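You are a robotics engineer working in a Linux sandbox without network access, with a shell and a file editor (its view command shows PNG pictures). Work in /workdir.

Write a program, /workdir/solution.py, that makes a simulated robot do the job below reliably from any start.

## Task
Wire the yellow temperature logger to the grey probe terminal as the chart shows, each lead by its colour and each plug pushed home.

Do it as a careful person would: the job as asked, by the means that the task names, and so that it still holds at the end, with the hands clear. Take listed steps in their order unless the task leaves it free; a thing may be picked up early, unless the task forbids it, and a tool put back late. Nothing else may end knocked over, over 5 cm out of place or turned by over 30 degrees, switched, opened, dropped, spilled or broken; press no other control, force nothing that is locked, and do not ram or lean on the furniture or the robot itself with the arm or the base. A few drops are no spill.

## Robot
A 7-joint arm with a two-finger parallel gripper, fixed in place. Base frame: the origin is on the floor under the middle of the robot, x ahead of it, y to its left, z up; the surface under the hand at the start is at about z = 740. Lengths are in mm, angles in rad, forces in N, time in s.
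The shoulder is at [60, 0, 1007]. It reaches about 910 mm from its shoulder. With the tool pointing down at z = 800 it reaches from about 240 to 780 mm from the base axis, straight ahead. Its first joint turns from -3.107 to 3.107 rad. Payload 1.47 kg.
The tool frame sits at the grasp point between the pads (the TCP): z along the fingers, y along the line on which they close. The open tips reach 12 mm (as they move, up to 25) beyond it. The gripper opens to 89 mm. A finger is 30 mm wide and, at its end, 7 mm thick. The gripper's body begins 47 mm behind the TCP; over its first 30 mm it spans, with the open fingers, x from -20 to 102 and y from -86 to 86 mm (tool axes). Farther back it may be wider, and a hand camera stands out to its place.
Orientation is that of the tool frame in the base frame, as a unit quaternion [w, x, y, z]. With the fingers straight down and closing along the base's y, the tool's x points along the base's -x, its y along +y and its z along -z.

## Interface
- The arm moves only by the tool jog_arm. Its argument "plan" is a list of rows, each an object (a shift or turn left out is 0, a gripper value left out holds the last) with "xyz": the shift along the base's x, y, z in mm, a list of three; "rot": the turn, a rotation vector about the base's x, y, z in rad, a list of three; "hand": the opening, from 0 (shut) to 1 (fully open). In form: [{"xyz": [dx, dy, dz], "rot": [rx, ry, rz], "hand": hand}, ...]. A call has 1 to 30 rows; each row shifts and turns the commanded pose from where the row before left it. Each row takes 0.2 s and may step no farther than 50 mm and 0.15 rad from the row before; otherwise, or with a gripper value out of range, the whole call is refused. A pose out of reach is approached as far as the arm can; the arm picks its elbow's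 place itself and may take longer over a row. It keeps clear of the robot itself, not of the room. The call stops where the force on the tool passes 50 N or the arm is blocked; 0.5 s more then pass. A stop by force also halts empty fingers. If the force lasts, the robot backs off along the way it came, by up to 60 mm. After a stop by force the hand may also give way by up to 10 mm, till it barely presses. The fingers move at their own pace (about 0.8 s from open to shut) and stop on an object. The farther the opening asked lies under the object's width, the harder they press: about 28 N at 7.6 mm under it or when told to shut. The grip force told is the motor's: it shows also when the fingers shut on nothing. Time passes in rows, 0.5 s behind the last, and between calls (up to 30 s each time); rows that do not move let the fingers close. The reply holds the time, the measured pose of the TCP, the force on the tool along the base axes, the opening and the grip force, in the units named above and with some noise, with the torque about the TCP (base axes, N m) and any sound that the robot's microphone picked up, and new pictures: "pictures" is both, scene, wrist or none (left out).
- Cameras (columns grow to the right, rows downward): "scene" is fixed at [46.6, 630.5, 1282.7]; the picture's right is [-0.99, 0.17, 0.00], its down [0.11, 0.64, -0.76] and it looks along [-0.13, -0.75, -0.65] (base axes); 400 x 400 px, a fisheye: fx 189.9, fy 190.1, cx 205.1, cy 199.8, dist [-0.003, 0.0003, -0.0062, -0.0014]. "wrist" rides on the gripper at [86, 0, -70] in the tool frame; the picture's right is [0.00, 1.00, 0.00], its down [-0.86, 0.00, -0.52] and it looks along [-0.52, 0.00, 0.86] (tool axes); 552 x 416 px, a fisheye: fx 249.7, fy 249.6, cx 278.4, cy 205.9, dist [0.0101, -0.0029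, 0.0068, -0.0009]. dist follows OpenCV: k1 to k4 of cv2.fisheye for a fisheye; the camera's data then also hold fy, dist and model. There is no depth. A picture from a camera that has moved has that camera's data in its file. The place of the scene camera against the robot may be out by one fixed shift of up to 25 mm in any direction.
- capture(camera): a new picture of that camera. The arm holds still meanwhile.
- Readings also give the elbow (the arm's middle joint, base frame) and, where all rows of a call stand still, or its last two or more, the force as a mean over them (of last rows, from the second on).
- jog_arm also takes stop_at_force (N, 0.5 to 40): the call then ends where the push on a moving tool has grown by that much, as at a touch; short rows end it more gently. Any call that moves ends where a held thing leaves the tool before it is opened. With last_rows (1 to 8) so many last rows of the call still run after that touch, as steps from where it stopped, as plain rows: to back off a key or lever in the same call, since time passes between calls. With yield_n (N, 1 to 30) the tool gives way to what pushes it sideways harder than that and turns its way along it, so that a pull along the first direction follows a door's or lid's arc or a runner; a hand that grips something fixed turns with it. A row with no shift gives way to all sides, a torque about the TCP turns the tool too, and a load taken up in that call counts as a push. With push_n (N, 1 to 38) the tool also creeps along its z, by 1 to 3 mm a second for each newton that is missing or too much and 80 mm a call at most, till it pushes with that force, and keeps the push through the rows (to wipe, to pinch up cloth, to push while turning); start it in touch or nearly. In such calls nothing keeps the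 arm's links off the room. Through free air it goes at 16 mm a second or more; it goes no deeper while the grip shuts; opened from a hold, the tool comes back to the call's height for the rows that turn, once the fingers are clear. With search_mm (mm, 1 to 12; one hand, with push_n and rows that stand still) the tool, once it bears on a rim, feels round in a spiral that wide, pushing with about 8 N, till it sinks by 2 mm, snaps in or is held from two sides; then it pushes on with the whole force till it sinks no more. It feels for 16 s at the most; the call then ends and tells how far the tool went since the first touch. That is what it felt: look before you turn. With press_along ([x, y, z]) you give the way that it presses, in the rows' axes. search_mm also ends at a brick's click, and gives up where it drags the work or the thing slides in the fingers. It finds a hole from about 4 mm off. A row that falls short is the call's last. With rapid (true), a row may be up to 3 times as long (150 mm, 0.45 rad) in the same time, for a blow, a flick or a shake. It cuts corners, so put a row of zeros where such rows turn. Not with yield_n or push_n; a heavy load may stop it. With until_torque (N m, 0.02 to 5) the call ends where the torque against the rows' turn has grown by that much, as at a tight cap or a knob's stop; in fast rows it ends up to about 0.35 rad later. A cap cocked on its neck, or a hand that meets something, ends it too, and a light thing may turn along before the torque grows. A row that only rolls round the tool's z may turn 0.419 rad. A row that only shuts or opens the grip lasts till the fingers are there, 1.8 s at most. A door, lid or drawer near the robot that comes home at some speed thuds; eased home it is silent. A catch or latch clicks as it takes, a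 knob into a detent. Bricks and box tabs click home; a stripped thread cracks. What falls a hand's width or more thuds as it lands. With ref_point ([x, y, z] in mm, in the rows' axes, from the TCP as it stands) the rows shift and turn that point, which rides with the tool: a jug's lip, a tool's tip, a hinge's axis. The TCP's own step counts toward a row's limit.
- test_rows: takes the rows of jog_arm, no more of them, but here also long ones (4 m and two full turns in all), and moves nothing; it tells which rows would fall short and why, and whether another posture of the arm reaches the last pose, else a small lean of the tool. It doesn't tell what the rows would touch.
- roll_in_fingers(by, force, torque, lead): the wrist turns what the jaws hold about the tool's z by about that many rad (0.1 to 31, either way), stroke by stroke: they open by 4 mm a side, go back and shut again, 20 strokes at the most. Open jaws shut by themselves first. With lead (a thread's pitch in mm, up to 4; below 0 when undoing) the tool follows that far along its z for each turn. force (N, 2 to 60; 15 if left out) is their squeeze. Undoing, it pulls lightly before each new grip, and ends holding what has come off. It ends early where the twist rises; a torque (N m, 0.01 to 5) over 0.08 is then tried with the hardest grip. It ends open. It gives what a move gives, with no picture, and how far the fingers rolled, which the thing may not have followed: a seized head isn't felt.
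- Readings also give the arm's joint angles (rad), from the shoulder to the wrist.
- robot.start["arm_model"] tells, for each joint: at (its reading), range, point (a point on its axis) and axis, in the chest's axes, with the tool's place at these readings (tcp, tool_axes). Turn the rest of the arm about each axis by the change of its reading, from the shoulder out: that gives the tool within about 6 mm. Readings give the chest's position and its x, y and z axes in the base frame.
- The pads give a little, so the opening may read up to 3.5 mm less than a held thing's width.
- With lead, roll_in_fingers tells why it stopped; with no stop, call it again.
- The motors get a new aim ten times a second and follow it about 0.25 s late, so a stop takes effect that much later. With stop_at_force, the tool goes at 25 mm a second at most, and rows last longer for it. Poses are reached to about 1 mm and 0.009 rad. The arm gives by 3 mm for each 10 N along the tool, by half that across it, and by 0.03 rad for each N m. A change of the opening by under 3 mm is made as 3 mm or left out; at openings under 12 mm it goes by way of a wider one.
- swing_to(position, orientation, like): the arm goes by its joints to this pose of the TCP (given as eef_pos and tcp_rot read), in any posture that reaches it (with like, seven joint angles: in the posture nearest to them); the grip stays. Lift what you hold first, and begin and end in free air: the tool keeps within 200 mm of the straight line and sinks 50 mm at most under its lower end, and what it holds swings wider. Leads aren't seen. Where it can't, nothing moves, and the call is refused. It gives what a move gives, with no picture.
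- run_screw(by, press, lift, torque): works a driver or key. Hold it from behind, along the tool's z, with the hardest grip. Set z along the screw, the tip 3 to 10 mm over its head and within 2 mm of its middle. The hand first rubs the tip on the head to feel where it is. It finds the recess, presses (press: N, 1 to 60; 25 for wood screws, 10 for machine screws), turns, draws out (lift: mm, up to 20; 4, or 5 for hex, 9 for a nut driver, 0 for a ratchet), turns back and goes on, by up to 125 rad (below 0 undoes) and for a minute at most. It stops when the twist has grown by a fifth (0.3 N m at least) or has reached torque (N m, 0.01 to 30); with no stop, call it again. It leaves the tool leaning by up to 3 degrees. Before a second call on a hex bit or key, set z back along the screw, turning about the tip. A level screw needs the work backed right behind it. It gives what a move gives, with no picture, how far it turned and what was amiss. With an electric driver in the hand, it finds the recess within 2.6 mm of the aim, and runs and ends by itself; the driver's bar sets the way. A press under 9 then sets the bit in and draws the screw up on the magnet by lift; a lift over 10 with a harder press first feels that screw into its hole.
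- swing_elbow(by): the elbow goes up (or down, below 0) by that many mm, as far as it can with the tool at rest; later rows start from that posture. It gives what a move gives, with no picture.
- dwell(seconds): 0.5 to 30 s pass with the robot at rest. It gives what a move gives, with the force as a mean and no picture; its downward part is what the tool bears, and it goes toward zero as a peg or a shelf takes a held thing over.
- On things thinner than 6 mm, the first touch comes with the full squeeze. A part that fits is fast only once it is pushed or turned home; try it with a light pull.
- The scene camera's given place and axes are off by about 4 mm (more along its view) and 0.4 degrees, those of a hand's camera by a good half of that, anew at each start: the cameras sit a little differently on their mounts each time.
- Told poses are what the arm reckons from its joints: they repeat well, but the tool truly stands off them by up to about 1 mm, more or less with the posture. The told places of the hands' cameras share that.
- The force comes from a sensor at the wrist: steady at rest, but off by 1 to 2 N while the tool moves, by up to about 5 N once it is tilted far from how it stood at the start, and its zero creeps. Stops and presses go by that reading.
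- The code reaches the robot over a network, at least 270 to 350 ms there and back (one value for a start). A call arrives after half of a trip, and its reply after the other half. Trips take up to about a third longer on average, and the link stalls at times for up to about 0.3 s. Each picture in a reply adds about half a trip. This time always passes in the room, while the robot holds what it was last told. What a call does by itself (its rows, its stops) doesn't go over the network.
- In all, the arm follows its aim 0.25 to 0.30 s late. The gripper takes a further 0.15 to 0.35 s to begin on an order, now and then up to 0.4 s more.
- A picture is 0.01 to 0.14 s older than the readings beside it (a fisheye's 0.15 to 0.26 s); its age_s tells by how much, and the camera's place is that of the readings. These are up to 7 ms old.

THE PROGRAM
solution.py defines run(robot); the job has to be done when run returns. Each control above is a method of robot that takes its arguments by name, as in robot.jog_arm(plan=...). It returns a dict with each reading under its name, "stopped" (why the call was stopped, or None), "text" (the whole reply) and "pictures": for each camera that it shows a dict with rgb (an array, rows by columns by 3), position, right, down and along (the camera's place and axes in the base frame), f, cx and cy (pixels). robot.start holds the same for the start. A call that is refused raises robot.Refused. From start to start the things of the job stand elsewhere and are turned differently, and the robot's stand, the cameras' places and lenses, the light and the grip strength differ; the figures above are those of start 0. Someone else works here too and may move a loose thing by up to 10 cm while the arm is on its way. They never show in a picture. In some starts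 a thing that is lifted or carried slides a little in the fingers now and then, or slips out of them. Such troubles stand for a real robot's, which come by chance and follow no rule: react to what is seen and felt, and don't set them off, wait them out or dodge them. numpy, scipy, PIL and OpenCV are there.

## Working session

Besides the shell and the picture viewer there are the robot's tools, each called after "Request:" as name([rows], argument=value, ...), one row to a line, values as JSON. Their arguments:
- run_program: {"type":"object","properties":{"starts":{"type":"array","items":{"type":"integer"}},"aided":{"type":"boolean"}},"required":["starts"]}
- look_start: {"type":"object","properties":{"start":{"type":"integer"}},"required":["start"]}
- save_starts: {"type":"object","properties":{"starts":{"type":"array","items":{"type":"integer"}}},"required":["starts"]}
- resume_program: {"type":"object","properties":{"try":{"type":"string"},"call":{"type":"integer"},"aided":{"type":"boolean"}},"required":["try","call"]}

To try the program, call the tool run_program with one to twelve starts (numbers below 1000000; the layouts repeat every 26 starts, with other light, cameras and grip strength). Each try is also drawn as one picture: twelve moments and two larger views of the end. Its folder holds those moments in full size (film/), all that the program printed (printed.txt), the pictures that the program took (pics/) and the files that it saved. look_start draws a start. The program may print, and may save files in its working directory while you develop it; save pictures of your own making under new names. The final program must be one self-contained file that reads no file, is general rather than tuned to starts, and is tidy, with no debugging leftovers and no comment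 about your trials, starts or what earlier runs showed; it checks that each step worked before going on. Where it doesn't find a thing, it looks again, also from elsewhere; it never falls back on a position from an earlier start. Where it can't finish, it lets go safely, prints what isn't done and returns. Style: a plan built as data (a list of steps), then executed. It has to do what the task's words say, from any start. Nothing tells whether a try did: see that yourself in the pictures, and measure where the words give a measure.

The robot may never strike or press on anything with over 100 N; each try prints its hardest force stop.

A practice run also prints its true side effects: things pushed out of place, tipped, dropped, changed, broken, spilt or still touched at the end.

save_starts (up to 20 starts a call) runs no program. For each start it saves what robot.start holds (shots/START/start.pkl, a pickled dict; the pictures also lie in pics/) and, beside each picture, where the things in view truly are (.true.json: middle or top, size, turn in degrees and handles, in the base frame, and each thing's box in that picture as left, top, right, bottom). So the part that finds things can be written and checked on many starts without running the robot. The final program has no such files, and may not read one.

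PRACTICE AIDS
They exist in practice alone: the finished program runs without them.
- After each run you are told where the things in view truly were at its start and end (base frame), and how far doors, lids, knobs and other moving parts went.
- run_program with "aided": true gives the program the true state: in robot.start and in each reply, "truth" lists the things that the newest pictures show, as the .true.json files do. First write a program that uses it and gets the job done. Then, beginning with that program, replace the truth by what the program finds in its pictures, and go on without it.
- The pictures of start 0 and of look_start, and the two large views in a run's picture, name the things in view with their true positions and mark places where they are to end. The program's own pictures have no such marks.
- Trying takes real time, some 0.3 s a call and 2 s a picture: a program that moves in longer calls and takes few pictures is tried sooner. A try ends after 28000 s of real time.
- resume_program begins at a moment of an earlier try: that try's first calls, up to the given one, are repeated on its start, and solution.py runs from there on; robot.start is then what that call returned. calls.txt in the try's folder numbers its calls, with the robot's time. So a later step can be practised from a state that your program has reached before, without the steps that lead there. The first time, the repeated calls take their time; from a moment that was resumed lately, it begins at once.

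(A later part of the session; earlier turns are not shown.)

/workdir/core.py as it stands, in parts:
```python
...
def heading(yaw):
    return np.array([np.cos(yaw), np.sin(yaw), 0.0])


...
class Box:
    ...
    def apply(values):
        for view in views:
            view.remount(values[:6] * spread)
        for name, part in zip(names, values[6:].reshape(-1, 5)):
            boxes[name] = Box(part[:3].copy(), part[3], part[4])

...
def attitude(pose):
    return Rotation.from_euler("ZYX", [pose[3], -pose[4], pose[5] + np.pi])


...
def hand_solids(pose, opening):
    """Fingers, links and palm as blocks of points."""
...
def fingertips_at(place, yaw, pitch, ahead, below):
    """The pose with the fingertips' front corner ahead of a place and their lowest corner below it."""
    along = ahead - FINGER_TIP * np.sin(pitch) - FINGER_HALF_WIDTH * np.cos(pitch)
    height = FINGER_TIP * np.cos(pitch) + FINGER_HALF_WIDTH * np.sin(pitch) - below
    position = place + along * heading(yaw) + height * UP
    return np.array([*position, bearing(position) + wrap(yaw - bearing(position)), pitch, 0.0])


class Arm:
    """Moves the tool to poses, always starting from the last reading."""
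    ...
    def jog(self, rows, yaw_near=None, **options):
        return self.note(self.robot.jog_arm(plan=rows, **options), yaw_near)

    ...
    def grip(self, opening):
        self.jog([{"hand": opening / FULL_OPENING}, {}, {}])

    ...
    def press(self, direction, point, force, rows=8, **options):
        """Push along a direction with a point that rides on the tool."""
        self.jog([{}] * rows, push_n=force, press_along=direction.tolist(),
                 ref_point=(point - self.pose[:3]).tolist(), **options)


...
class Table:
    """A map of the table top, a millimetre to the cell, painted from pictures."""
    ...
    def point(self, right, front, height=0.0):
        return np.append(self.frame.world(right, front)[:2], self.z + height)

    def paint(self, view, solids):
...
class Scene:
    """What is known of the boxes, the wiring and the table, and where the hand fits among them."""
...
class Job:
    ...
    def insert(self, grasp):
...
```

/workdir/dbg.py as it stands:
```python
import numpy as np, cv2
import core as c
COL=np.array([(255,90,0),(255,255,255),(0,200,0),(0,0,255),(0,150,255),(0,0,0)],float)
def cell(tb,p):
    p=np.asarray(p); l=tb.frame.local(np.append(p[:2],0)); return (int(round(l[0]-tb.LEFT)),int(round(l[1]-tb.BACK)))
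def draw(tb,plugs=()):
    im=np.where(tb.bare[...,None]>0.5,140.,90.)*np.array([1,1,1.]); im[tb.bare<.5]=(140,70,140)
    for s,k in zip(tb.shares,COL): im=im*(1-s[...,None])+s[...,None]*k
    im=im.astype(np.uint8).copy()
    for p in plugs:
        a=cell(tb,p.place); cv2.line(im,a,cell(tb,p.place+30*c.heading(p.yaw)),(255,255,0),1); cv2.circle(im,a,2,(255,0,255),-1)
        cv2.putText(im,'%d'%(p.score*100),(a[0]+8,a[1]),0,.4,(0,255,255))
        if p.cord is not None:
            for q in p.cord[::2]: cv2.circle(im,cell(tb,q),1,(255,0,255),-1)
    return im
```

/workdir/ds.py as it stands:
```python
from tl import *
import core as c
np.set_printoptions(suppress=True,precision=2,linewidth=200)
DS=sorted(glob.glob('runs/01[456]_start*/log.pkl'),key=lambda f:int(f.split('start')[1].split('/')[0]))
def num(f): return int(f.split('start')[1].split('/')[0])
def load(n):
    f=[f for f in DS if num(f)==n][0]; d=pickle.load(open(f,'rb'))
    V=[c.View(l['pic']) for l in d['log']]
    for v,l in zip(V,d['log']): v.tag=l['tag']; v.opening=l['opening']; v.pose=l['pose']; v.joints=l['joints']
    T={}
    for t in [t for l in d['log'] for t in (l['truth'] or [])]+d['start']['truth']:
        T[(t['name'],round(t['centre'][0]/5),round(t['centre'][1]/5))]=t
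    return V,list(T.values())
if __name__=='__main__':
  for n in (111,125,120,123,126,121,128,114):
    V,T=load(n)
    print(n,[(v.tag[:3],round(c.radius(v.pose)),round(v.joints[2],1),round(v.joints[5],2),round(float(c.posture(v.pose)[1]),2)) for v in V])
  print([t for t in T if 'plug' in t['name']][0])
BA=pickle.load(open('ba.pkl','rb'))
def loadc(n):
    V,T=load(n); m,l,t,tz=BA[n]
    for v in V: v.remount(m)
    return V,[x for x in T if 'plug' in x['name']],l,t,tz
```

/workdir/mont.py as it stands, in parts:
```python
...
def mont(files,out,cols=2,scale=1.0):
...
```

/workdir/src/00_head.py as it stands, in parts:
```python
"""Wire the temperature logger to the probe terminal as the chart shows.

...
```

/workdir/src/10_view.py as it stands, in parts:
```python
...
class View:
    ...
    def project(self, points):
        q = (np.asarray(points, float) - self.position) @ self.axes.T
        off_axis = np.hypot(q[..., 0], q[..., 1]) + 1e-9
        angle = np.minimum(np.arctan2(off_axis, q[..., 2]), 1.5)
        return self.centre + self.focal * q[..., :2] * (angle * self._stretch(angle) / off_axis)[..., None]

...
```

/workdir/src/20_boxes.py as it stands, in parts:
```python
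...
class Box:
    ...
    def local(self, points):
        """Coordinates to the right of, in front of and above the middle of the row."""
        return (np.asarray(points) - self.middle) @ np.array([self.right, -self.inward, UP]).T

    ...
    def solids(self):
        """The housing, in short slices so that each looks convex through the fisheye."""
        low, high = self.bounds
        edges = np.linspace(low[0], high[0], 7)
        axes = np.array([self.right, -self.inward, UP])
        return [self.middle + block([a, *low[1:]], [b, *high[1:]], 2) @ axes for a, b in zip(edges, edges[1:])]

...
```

View /workdir/runs/017_start112/film.png

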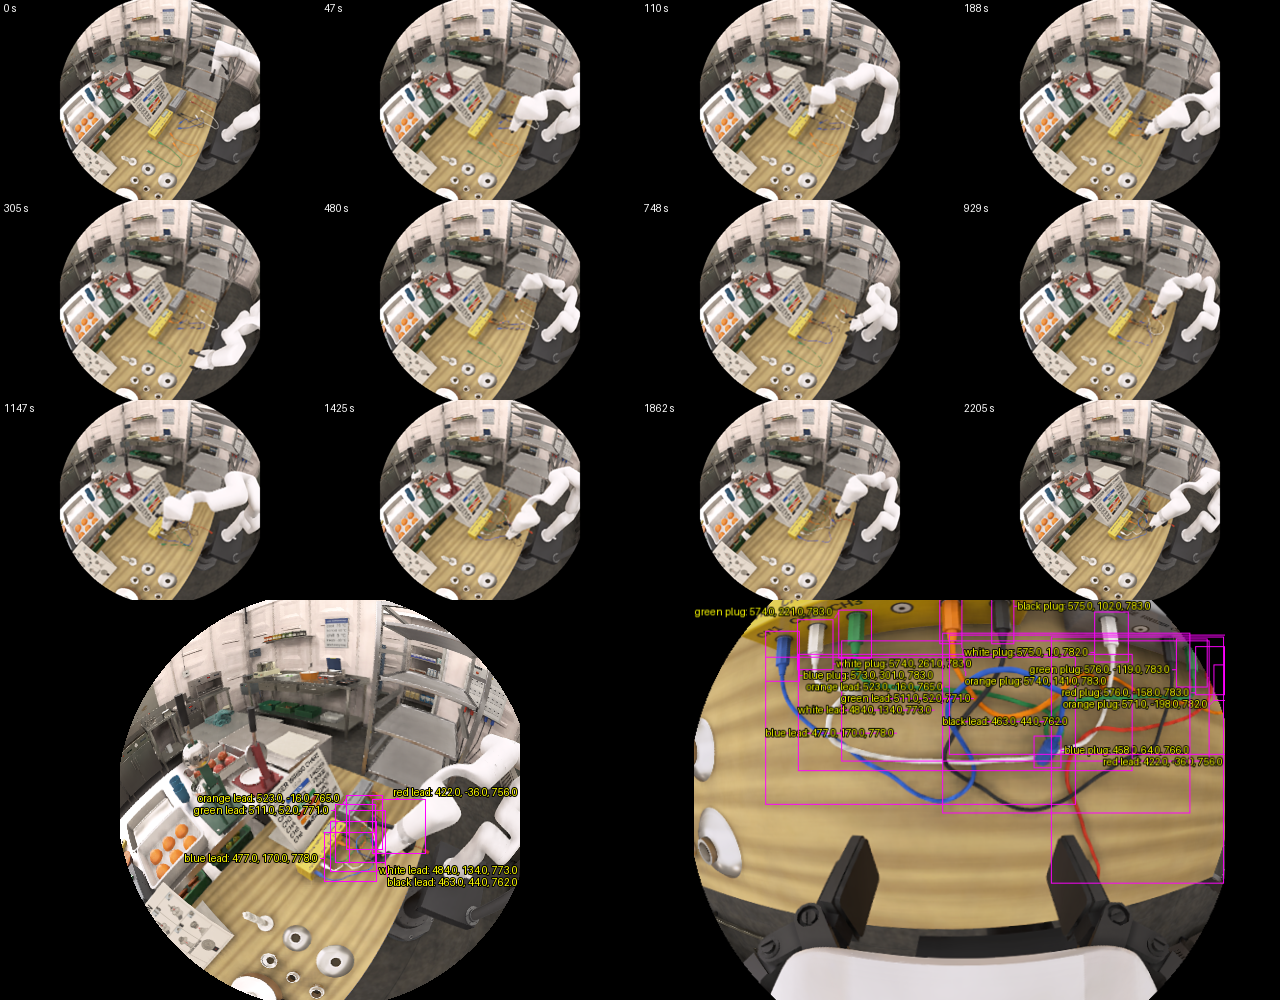

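```bash
cd /workdir && cut -c1-200 runs/018_start113/printed.txt | head -36; tail -22 runs/018_start113/printed.txt | cut -c1-250; grep -h "commanded" runs/*/printed.txt | head -3 | grep -o ".\{150\}commanded.\{150\}"
```

```text
s t 8.7 tcp [274.8  68.8 112.4] rot [2.54, -0.29, -0.2] elbow [301.9 521.1 505.9] off 24 [1.78, 0.12, -0.84, 2.28, 0.1, 0.43, -2.51] None
swing t 14.0 tcp [119.7 190.2 200.1] rot [0.0, -0.0, 0.0] elbow [319.5 560.5 514.9] off -1 [1.4, -0.06, -0.08, 2.04, -0.0, 1.16, 0.5] None
swing t 16.6 tcp [-188.8  163.6   91.1] rot [0.0, 0.29, -0.0] elbow [139.5 482.3 415.2] off 19 [1.93, 0.68, -0.22, 1.42, -0.14, 0.89, 1.03] None
swing t 19.3 tcp [ -1.1 164.5  90.2] rot [-0.0, 0.3, 0.0] elbow [247.5 516.9 493. ] off 12 [1.81, 0.22, -0.28, 2.12, -0.25, 0.59, 0.92] None
swing t 21.1 tcp [189.8 165.4  90.1] rot [0.0, 0.3, 0.0] elbow [326.2 564.9 515. ] off -2 [1.21, -0.08, -0.04, 2.51, -0.24, 0.44, 0.55] None
swing t 23.1 tcp [389.8 165.5  89.9] rot [0.0, 0.3, -0.0] elbow [329.5 584.  517. ] off 7 [0.54, -0.16, 0.15, 2.6, 0.15, 0.41, -0.26] None
swing t 25.5 tcp [ -1.2 165.3  90.3] rot [0.0, 0.3, 0.0] elbow [260.5 504.7 493.9] off -6 [1.52, 0.22, 0.02, 2.11, -0.35, 0.61, 0.98] None
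swing t 27.9 tcp [389.3 165.2  89.8] rot [0.0, 0.3, 0.0] elbow [329.4 584.1 516.8] off 7 [0.54, -0.16, 0.15, 2.6, 0.17, 0.41, -0.27] None
swing t 30.7 tcp [-191.   164.9   90. ] rot [0.0, 0.3, -0.0] elbow [140.3 481.5 413.7] off 17 [1.92, 0.68, -0.2, 1.41, -0.15, 0.89, 1.04] None
jog t 32.8 tcp [  1.  164.7  89.9] rot [0.0, 0.3, 0.0] elbow [249.6 516.3 494. ] off 10 [1.79, 0.22, -0.27, 2.12, -0.25, 0.59, 0.91] None
  elbow t 34.0 tcp [  0.4 164.8  89.9] rot [0.0, 0.3, 0.0] elbow [248.8 516.9 493.8] off 11 [1.79, 0.22, -0.27, 2.12, -0.25, 0.59, 0.91] None
jog t 36.0 tcp [190.7 164.7  89.4] rot [-0.0, 0.3, 0.0] elbow [335.7 561.9 514.8] off -12 [1.57, -0.09, -0.41, 2.51, -0.31, 0.44, 0.6] None
  elbow t 37.2 tcp [190.1 164.5  89.5] rot [-0.0, 0.3, -0.0] elbow [334.9 560.9 515. ] off -11 [1.57, -0.09, -0.41, 2.51, -0.31, 0.45, 0.61] None
jog t 39.3 tcp [390.3 165.5  90.4] rot [-0.0, 0.3, 0.0] elbow [387.8 593.9 511.9] off -52 [1.51, -0.24, -0.86, 2.6, -0.3, 0.42, 0.08] None
  elbow t 40.5 tcp [390.  165.4  90.4] rot [-0.0, 0.3, -0.0] elbow [387.8 593.9 511.9] off -52 [1.51, -0.23, -0.86, 2.59, -0.3, 0.42, 0.08] None
jog t 44.3 tcp [  0.4 164.9  90.5] rot [0.0, 0.3, 0.0] elbow [247.4 518.5 493.9] off 13 [1.84, 0.22, -0.31, 2.12, -0.23, 0.59, 0.9] None
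  elbow t 45.5 tcp [  0.4 164.8  90.5] rot [0.0, 0.3, 0.0] elbow [247.4 518.5 493.9] off 13 [1.84, 0.22, -0.31, 2.12, -0.23, 0.59, 0.9] None
jog t 48.7 tcp [389.4 165.2  90.3] rot [0.0, 0.3, 0.0] elbow [385.6 593.1 512. ] off -50 [1.48, -0.23, -0.83, 2.6, -0.28, 0.42, 0.05] None
  elbow t 49.9 tcp [389.4 165.2  90.3] rot [0.0, 0.3, 0.0] elbow [385.6 593.1 512. ] off -50 [1.48, -0.23, -0.83, 2.6, -0.28, 0.42, 0.05] None
jog t 54.0 tcp [-189.6  165.4   90.3] rot [0.01, 0.3, -0.0] elbow [142.5 479.5 415.8] off 14 [1.9, 0.67, -0.18, 1.42, -0.18, 0.89, 1.05] None
  elbow t 55.1 tcp [-189.5  165.3   90.4] rot [0.0, 0.3, -0.0] elbow [143.3 480.2 415.9] off 14 [1.9, 0.67, -0.18, 1.42, -0.18, 0.88, 1.05] None
jog t 60.0 tcp [388.7 165.6  90.4] rot [-0.0, 0.3, -0.0] elbow [384.8 593.8 513. ] off -49 [1.48, -0.23, -0.82, 2.6, -0.29, 0.42, 0.07] None
  elbow t 61.2 tcp [388.8 165.7  90.5] rot [-0.01, 0.3, 0.0] elbow [384.7 594.  511.9] off -49 [1.48, -0.23, -0.82, 2.6, -0.29, 0.42, 0.07] None
clock: 61.2
eef_pos: [390.2, 275.1, 878.6]
tcp_rot: [-0.059, 0.908, 0.391, 0.137]
wrist_force: [-0.1, -0.1, -0.2]
ft_torque: [0.03, 0.0, -0.01]
grip_width: 88.9
grip_force: 0.0
joint angles: [1.477, -0.227, -0.824, 2.595, -0.286, 0.417, 0.07]
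elbow: [94.8, -35.0, 1300.0]
out of reach, approached as far as the arm can: row 1
chest position: [0.0, 0.0, 1007.2]
chest axes: [[1.0, 0.0, 0.0], [0.0, 1.0, 0.0], [0.0, 0.0, 1.0]]
jog t 66.1 tcp [-190.8  165.6   90.7] rot [0.0, 0.0, 0.0] elbow [125.9 449.8 374.9] off 21 [1.84, 0.84, -0.23, 1.07, 0.18, 1.24, 0.81] None
jog t 66.1 tcp [-190.8  165.6   90.7] rot [0.0, 0.0, 0.0] elbow [125.9 449.8 374.9] off 21 [1.84, 0.84, -0.23, 1.07, 0.18, 1.24, 0.81] None
jog t 70.1 tcp [390.8 164.9  90.5] rot [-0.0, 0.0, 0.0] elbow [344.2 543.  511.9] off -2 [1.28, -0.01, -0.59, 2.33, -0.0, 0.82, -0.12] None
jog t 74.2 tcp [-189.5  165.7   90.3] rot [-0.0, -0.0, -0.0] elbow [133.2 440.2 375.9] off 10 [1.77, 0.84, -0.12, 1.07, 0.09, 1.24, 0.85] None
jog t 78.4 tcp [389.5 163.5  90.3] rot [-0.0, -0.01, -0.0] elbow [342.  540.7 511.9] off -0 [1.2, 0.0, -0.5, 2.31, -0.0, 0.83, -0.12] None
jog t 82.5 tcp [-190.   165.4   90.3] rot [0.0, 0.15, -0.0] elbow [138.1 462.9 401. ] off 14 [1.84, 0.74, -0.15, 1.28, -0.02, 1.04, 0.93] None
jog t 87.4 tcp [389.6 164.9  90.8] rot [-0.0, 0.15, 0.0] elbow [359.3 571.  514.9] off -21 [1.33, -0.12, -0.65, 2.47, -0.08, 0.62, -0.07] None
jog t 91.6 tcp [-189.6  164.    89.5] rot [0.0, 0.15, 0.0] elbow [140.4 459.7 401. ] off 10 [1.82, 0.74, -0.12, 1.27, -0.05, 1.04, 0.94] None
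jog t 95.7 tcp [390.4 164.6  89.3] rot [-0.0, 0.15, 0.0] elbow [355.2 568.2 514.9] off -16 [1.24, -0.11, -0.56, 2.47, -0.06, 0.61, -0.09] None
clock: 96.9
eef_pos: [391.8, 274.9, 875.0]
tcp_rot: [-0.031, 0.915, 0.397, 0.069]
wrist_force: [-0.1, -0.4, -0.3]
mean force: [0.02, -0.29, -0.33]
ft_torque: [0.07, 0.0, 0.0]
grip_width: 88.9
grip_force: 0.0
joint angles: [1.239, -0.101, -0.557, 2.47, -0.054, 0.607, -0.096]
elbow: [90.9, 4.9, 1302.9]
joints allow a turn about the tool's z of: [3.142, -2.967]
chest position: [0.0, 0.0, 1007.2]
chest axes: [[1.0, 0.0, 0.0], [0.0, 1.0, 0.0], [0.0, 0.0, 1.0]]
HOME 0 sim 96 real 85 calls 21 maps 0
```

```bash
cd /workdir && cat > solution.py <<'EOF'
import sys; sys.path.insert(0,'/workdir')
import core as c, numpy as np
np.set_printoptions(suppress=True,precision=2,linewidth=200)
def run(robot):
    arm=c.Arm(robot); p0=arm.pose.copy(); h=c.heading(p0[3]); A=np.array([h,c.heading(p0[3]+np.pi/2),c.UP])
    tip=c.attitude(p0).inv().apply(-c.fingertips_at(np.zeros(3)+1e-9,p0[3],0.2,c.GRIP_AHEAD,c.GRIP_BELOW)[:3]+14*h)
    def front(): return arm.pose[:3]+c.attitude(arm.pose).apply(tip)
    f0=front()
    def st(tag):
        r=arm.reply; print(tag,r['clock'],'front',A@(front()-f0),'rot',arm.pose[3:]-p0[3:],'F',A@arm.force,A@r['wrist_force'],'w',arm.opening,r.get('heard',''),r['stopped'])
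    def rows(n,d): return [{'xyz':(d*h).tolist()}]*n
    arm.jog(rows(16,1.2),stop_at_force=3); st('touch')
    arm.jog(rows(12,1.0),stop_at_force=8,yield_n=1,ref_point=(front()-arm.pose[:3]).tolist()); st('in8')
    arm.jog(rows(25,1.0),stop_at_force=20,yield_n=1,ref_point=(front()-arm.pose[:3]).tolist()); st('in20')
    arm.jog([{}]*2); st('still')
    arm.jog(rows(30,1.0),stop_at_force=30); st('in30')
    arm.jog([{}]*2); st('still')
    arm.press(h,front(),25,yield_n=1); st('press25')
    arm.press(h,front(),1,rows=5,yield_n=1); st('press1')
    arm.grip(23); st('open')
    arm.jog(rows(1,-5)+[{}]); st('back5')
    arm.jog(rows(1,-5)+[{}]); st('back5')
EOF
```

```text
(no output)
```

Request:
resume_program(try="017_start112", call=107)

```text
start 112: the program ran to its end; ended at 266 s after 11 calls; force stops 0; side effects: none; picture: runs/019_start112/film.png
truly, at the start (base frame, mm): blue lead middle [401.0, 32.0, 748.0]; blue plug middle [484.0, 141.0, 746.0], turned -59.0 degrees; blue plug middle [501.0, 90.0, 746.0], turned -22.0 degrees; white lead middle [259.0, -62.0, 740.0]; white plug middle [403.0, -44.0, 746.0], turned -127.0 degrees; white plug middle [374.0, -132.0, 746.0], turned -97.0 degrees; green lead middle [426.0, 384.0, 742.0]; green plug middle [575.0, 430.0, 746.0], turned -89.0 degrees; green plug middle [548.0, 328.0, 746.0], turned -86.0 degrees; red lead middle [370.0, -215.0, 742.0]; red plug middle [503.0, -187.0, 746.0], turned -85.0 degrees; red plug middle [505.0, -285.0, 746.0], turned -113.0 degrees; orange lead middle [358.0, 259.0, 742.0]; orange plug middle [455.0, 280.0, 746.0], turned -115.0 degrees; orange plug middle [516.0, 220.0, 746.0], turned -119.0 degrees; black lead middle [406.0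, 14.0, 743.0]
truly, at the end (base frame, mm): blue lead middle [384.0, 51.0, 745.0]; blue plug middle [484.0, 144.0, 746.0], turned -61.0 degrees; blue plug middle [498.0, 89.0, 746.0], turned -34.0 degrees; white lead middle [257.0, -63.0, 739.0]; white plug middle [402.0, -46.0, 746.0], turned -121.0 degrees; green lead middle [426.0, 384.0, 742.0]; green plug middle [575.0, 430.0, 746.0], turned -89.0 degrees; red lead middle [370.0, -215.0, 742.0]; red plug middle [503.0, -187.0, 746.0], turned -85.0 degrees; red plug middle [505.0, -285.0, 746.0], turned -113.0 degrees; orange lead middle [514.0, -31.0, 765.0]; orange plug middle [576.0, -199.0, 782.0], turned -90.0 degrees; black lead middle [420.0, 40.0, 751.0]; black plug middle [568.0, 101.0, 782.0], turned -89.0 degrees; black plug middle [538.0, -1.0, 746.0], turned -76.0 degrees; wiring chart middle [787.0, 72.0, 864.0], turned -86.0 degrees
touch 241.1 front [12.5  0.   0. ] rot [0. 0. 0.] F [ 0.2 -0.3  0. ] [ 0.2 -0.3  0. ] w 14.3  stopped in row 13: the force on the tool changed by as much as was asked; the commanded pose now lies on the row's line, as far along as the tool got
in8 243.2 front [13.92 -0.   -0.19] rot [-0. -0.  0.] F [ 0.1 -0.3 -0.2] [ 0.1 -0.3 -0.2] w 14.3  stopped in row 7: the force on the tool changed by as much as was asked; the commanded pose now lies on the row's line, as far along as the tool got
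in20 248.2 front [18.47 -0.14  0.07] rot [-0.01 -0.07  0.02] F [ 0.39 -0.8  -0.9 ] [ 0.39 -0.8  -0.9 ] w 14.3  stopped in row 21: the force on the tool changed by as much as was asked; the commanded pose now lies on the row's line, as far along as the tool got
still 249.5 front [18.42 -0.14  0.03] rot [-0.01 -0.07  0.02] F [ 0.29 -0.3  -0.55] [ 0.4 -0.2 -0.6] w 14.3  None
in30 254.7 front [24.85  0.35 -3.25] rot [-0.01 -0.11  0.03] F [-0.9   0.31  0.8 ] [-0.9   0.31  0.8 ] w 14.3 snap stopped in row 22: the force on the tool changed by as much as was asked; the commanded pose now lies on the row's line, as far along as the tool got
still 256.0 front [24.75  0.31 -3.25] rot [-0.01 -0.11  0.03] F [-0.15  0.21  0.45] [0.1 0.3 0.5] w 14.3  None
press25 258.5 front [24.88  0.33 -3.32] rot [-0.01 -0.13  0.03] F [-20.36   1.39   4.26] [-24.8   0.6   2.7] w 14.3  None
press1 260.4 front [24.65  0.29 -3.11] rot [-0.01 -0.08  0.03] F [-6.46 -1.73 -3.19] [-6.5   0.05  0.7 ] w 14.3  None
open 262.9 front [24.65  0.29 -3.01] rot [-0.01 -0.08  0.03] F [ 0.29 -0.12  0.38] [ 0.2 -0.2  0.5] w 23.1  None
back5 264.2 front [24.52  0.59 -0.78] rot [-0.01 -0.07  0.03] F [ 0.2 -0.2  0.2] [ 0.2 -0.2  0.2] w 23.1  None
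back5 265.5 front [19.66  0.92 -0.53] rot [-0.01 -0.07  0.03] F [ 0.4 -0.1  0.3] [ 0.4 -0.1  0.3] w 23.1  None
```

```bash
cd /workdir && cat > t16.py <<'EOF'
from ds import *
import dbg
ims=[]
for n in range(104,130):
    V,T,l,t,tz=loadc(n)
    loc=np.array([l.local(x['centre']) for x in T]); i=np.argmax(loc[:,0]); j=np.argmin(loc[:,0])
    tb=c.Table(l,tz); sc=c.Scene(); sc.boxes={'logger':l,'terminal':t}
    S=[v for v in V if v.tag.startswith('sur')]
    for v in S: tb.paint(v,c.hand_solids(v.pose,v.opening)+sc.solids())
    r,cc=np.nonzero(tb.open_top)
    print(n,'max',loc[i,:2].round(),'min',loc[j,:2].round(),'top u',cc.min()+tb.LEFT,cc.max()+tb.LEFT,'v',r.max()+tb.BACK,'shoulder',l.local(c.SHOULDER)[:2].round())
    if loc[i,0]>470:
        v=max(S,key=lambda v:l.local(v.position)[0]); im=np.ascontiguousarray(v.rgb[...,::-1].astype(np.uint8))
        for u in (500,550,600):
            p=v.project(np.array([tb.point(u,f) for f in range(-100,300,10)])).astype(np.int32); cv2.polylines(im,[p],False,(255,0,255))
        cv2.putText(im,str(n),(2,14),0,.5,(255,255,255)); ims.append(im[:,200:])
mont(ims,'v/a.png',4)
EOF
python3 t16.py
```

```text
Traceback (most recent call last):
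  File "/workdir/t16.py", line 11, in <module>
    print(n,'max',loc[i,:2].round(),'min',loc[j,:2].round(),'top u',cc.min()+tb.LEFT,cc.max()+tb.LEFT,'v',r.max()+tb.BACK,'shoulder',l.local(c.SHOULDER)[:2].round())
                                                                    ~~~~~~^^
ValueError: zero-size array to reduction operation minimum which has no identity
```

View /workdir/v/a.png

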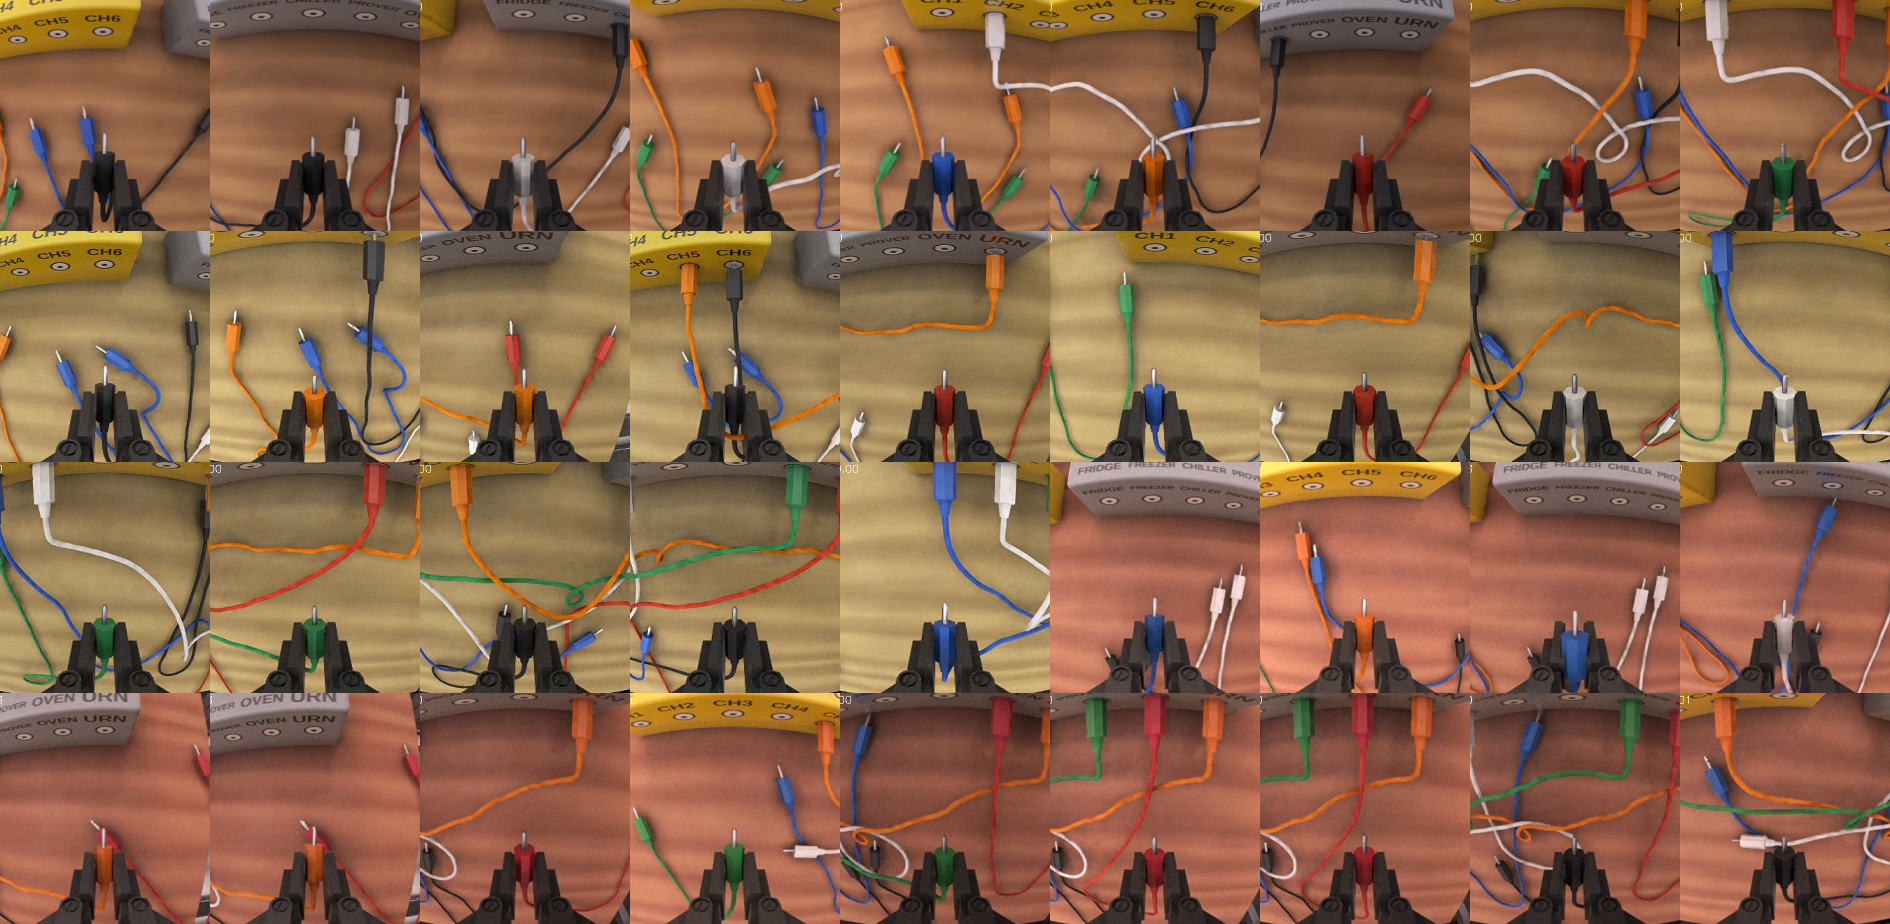

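```bash
cd /workdir && python3 -c "
from ds import *
print([v.tag for v in load(104)[0]])" && sed -i "s/S=\[v for v in V if v.tag.startswith('sur')\]/S=V[-4:]/" t16.py && python3 t16.py
```

```text
['first', 'logger', 'terminal', 'chart', 'leads', 'leads', 'leads', 'leads', 'top']
104 max [456. 173.] min [-219.   41.] top u -306 533 v 339 shoulder [-92. 602.]
105 max [497. 119.] min [-188.  -77.] top u -300 532 v 335 shoulder [-76. 596.]
106 max [475. -14.] min [-128.   72.] top u -313 532 v 336 shoulder [306. 592.]
107 max [440.  95.] min [-114.  115.] top u -317 534 v 333 shoulder [213. 599.]
108 max [458. 149.] min [-244.   -7.] top u -313 533 v 338 shoulder [200. 659.]
109 max [462.  43.] min [-159.  136.] top u -316 532 v 337 shoulder [316. 534.]
110 max [477.  55.] min [-134.  100.] top u -320 534 v 338 shoulder [278. 653.]
111 max [499. 143.] min [-259.  -55.] top u -313 533 v 338 shoulder [216. 572.]
112 max [486.  83.] min [-229.   10.] top u -322 531 v 335 shoulder [198. 527.]
113 max [520.  14.] min [-166.   70.] top u -315 534 v 336 shoulder [335. 589.]
114 max [383. 133.] min [-249.    9.] top u -313 533 v 338 shoulder [268. 571.]
115 max [336.  44.] min [-209.   30.] top u -316 577 v 338 shoulder [153. 669.]
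116 max [427. 163.] min [-209.  101.] top u -322 536 v 339 shoulder [250. 593.]
117 max [490. 102.] min [-75.  80.] top u -317 580 v 328 shoulder [252. 609.]
118 max [513.  11.] min [-156.  141.] top u -317 532 v 337 shoulder [327. 560.]
119 max [484.  85.] min [-201.  -65.] top u -314 532 v 338 shoulder [188. 624.]
120 max [430. 222.] min [-234.   98.] top u -308 533 v 339 shoulder [288. 551.]
121 max [444. 118.] min [-217.  -52.] top u -323 531 v 337 shoulder [228. 528.]
122 max [450. 135.] min [-194.   38.] top u -314 533 v 339 shoulder [242. 616.]
123 max [500. -54.] min [-259.   26.] top u -320 531 v 336 shoulder [223. 534.]
124 max [468.  98.] min [-218.   69.] top u -315 534 v 338 shoulder [250. 627.]
125 max [492.   5.] min [-198.  -82.] top u -316 533 v 337 shoulder [156. 587.]
126 max [486. 103.] min [-193.   85.] top u -326 532 v 339 shoulder [291. 525.]
127 max [479.  78.] min [-185.  -37.] top u -316 532 v 336 shoulder [238. 628.]
128 max [454. -18.] min [-189.   46.] top u -317 532 v 338 shoulder [209. 662.]
129 max [406. 130.] min [-263.  -51.] top u -309 530 v 334 shoulder [252. 544.]
```

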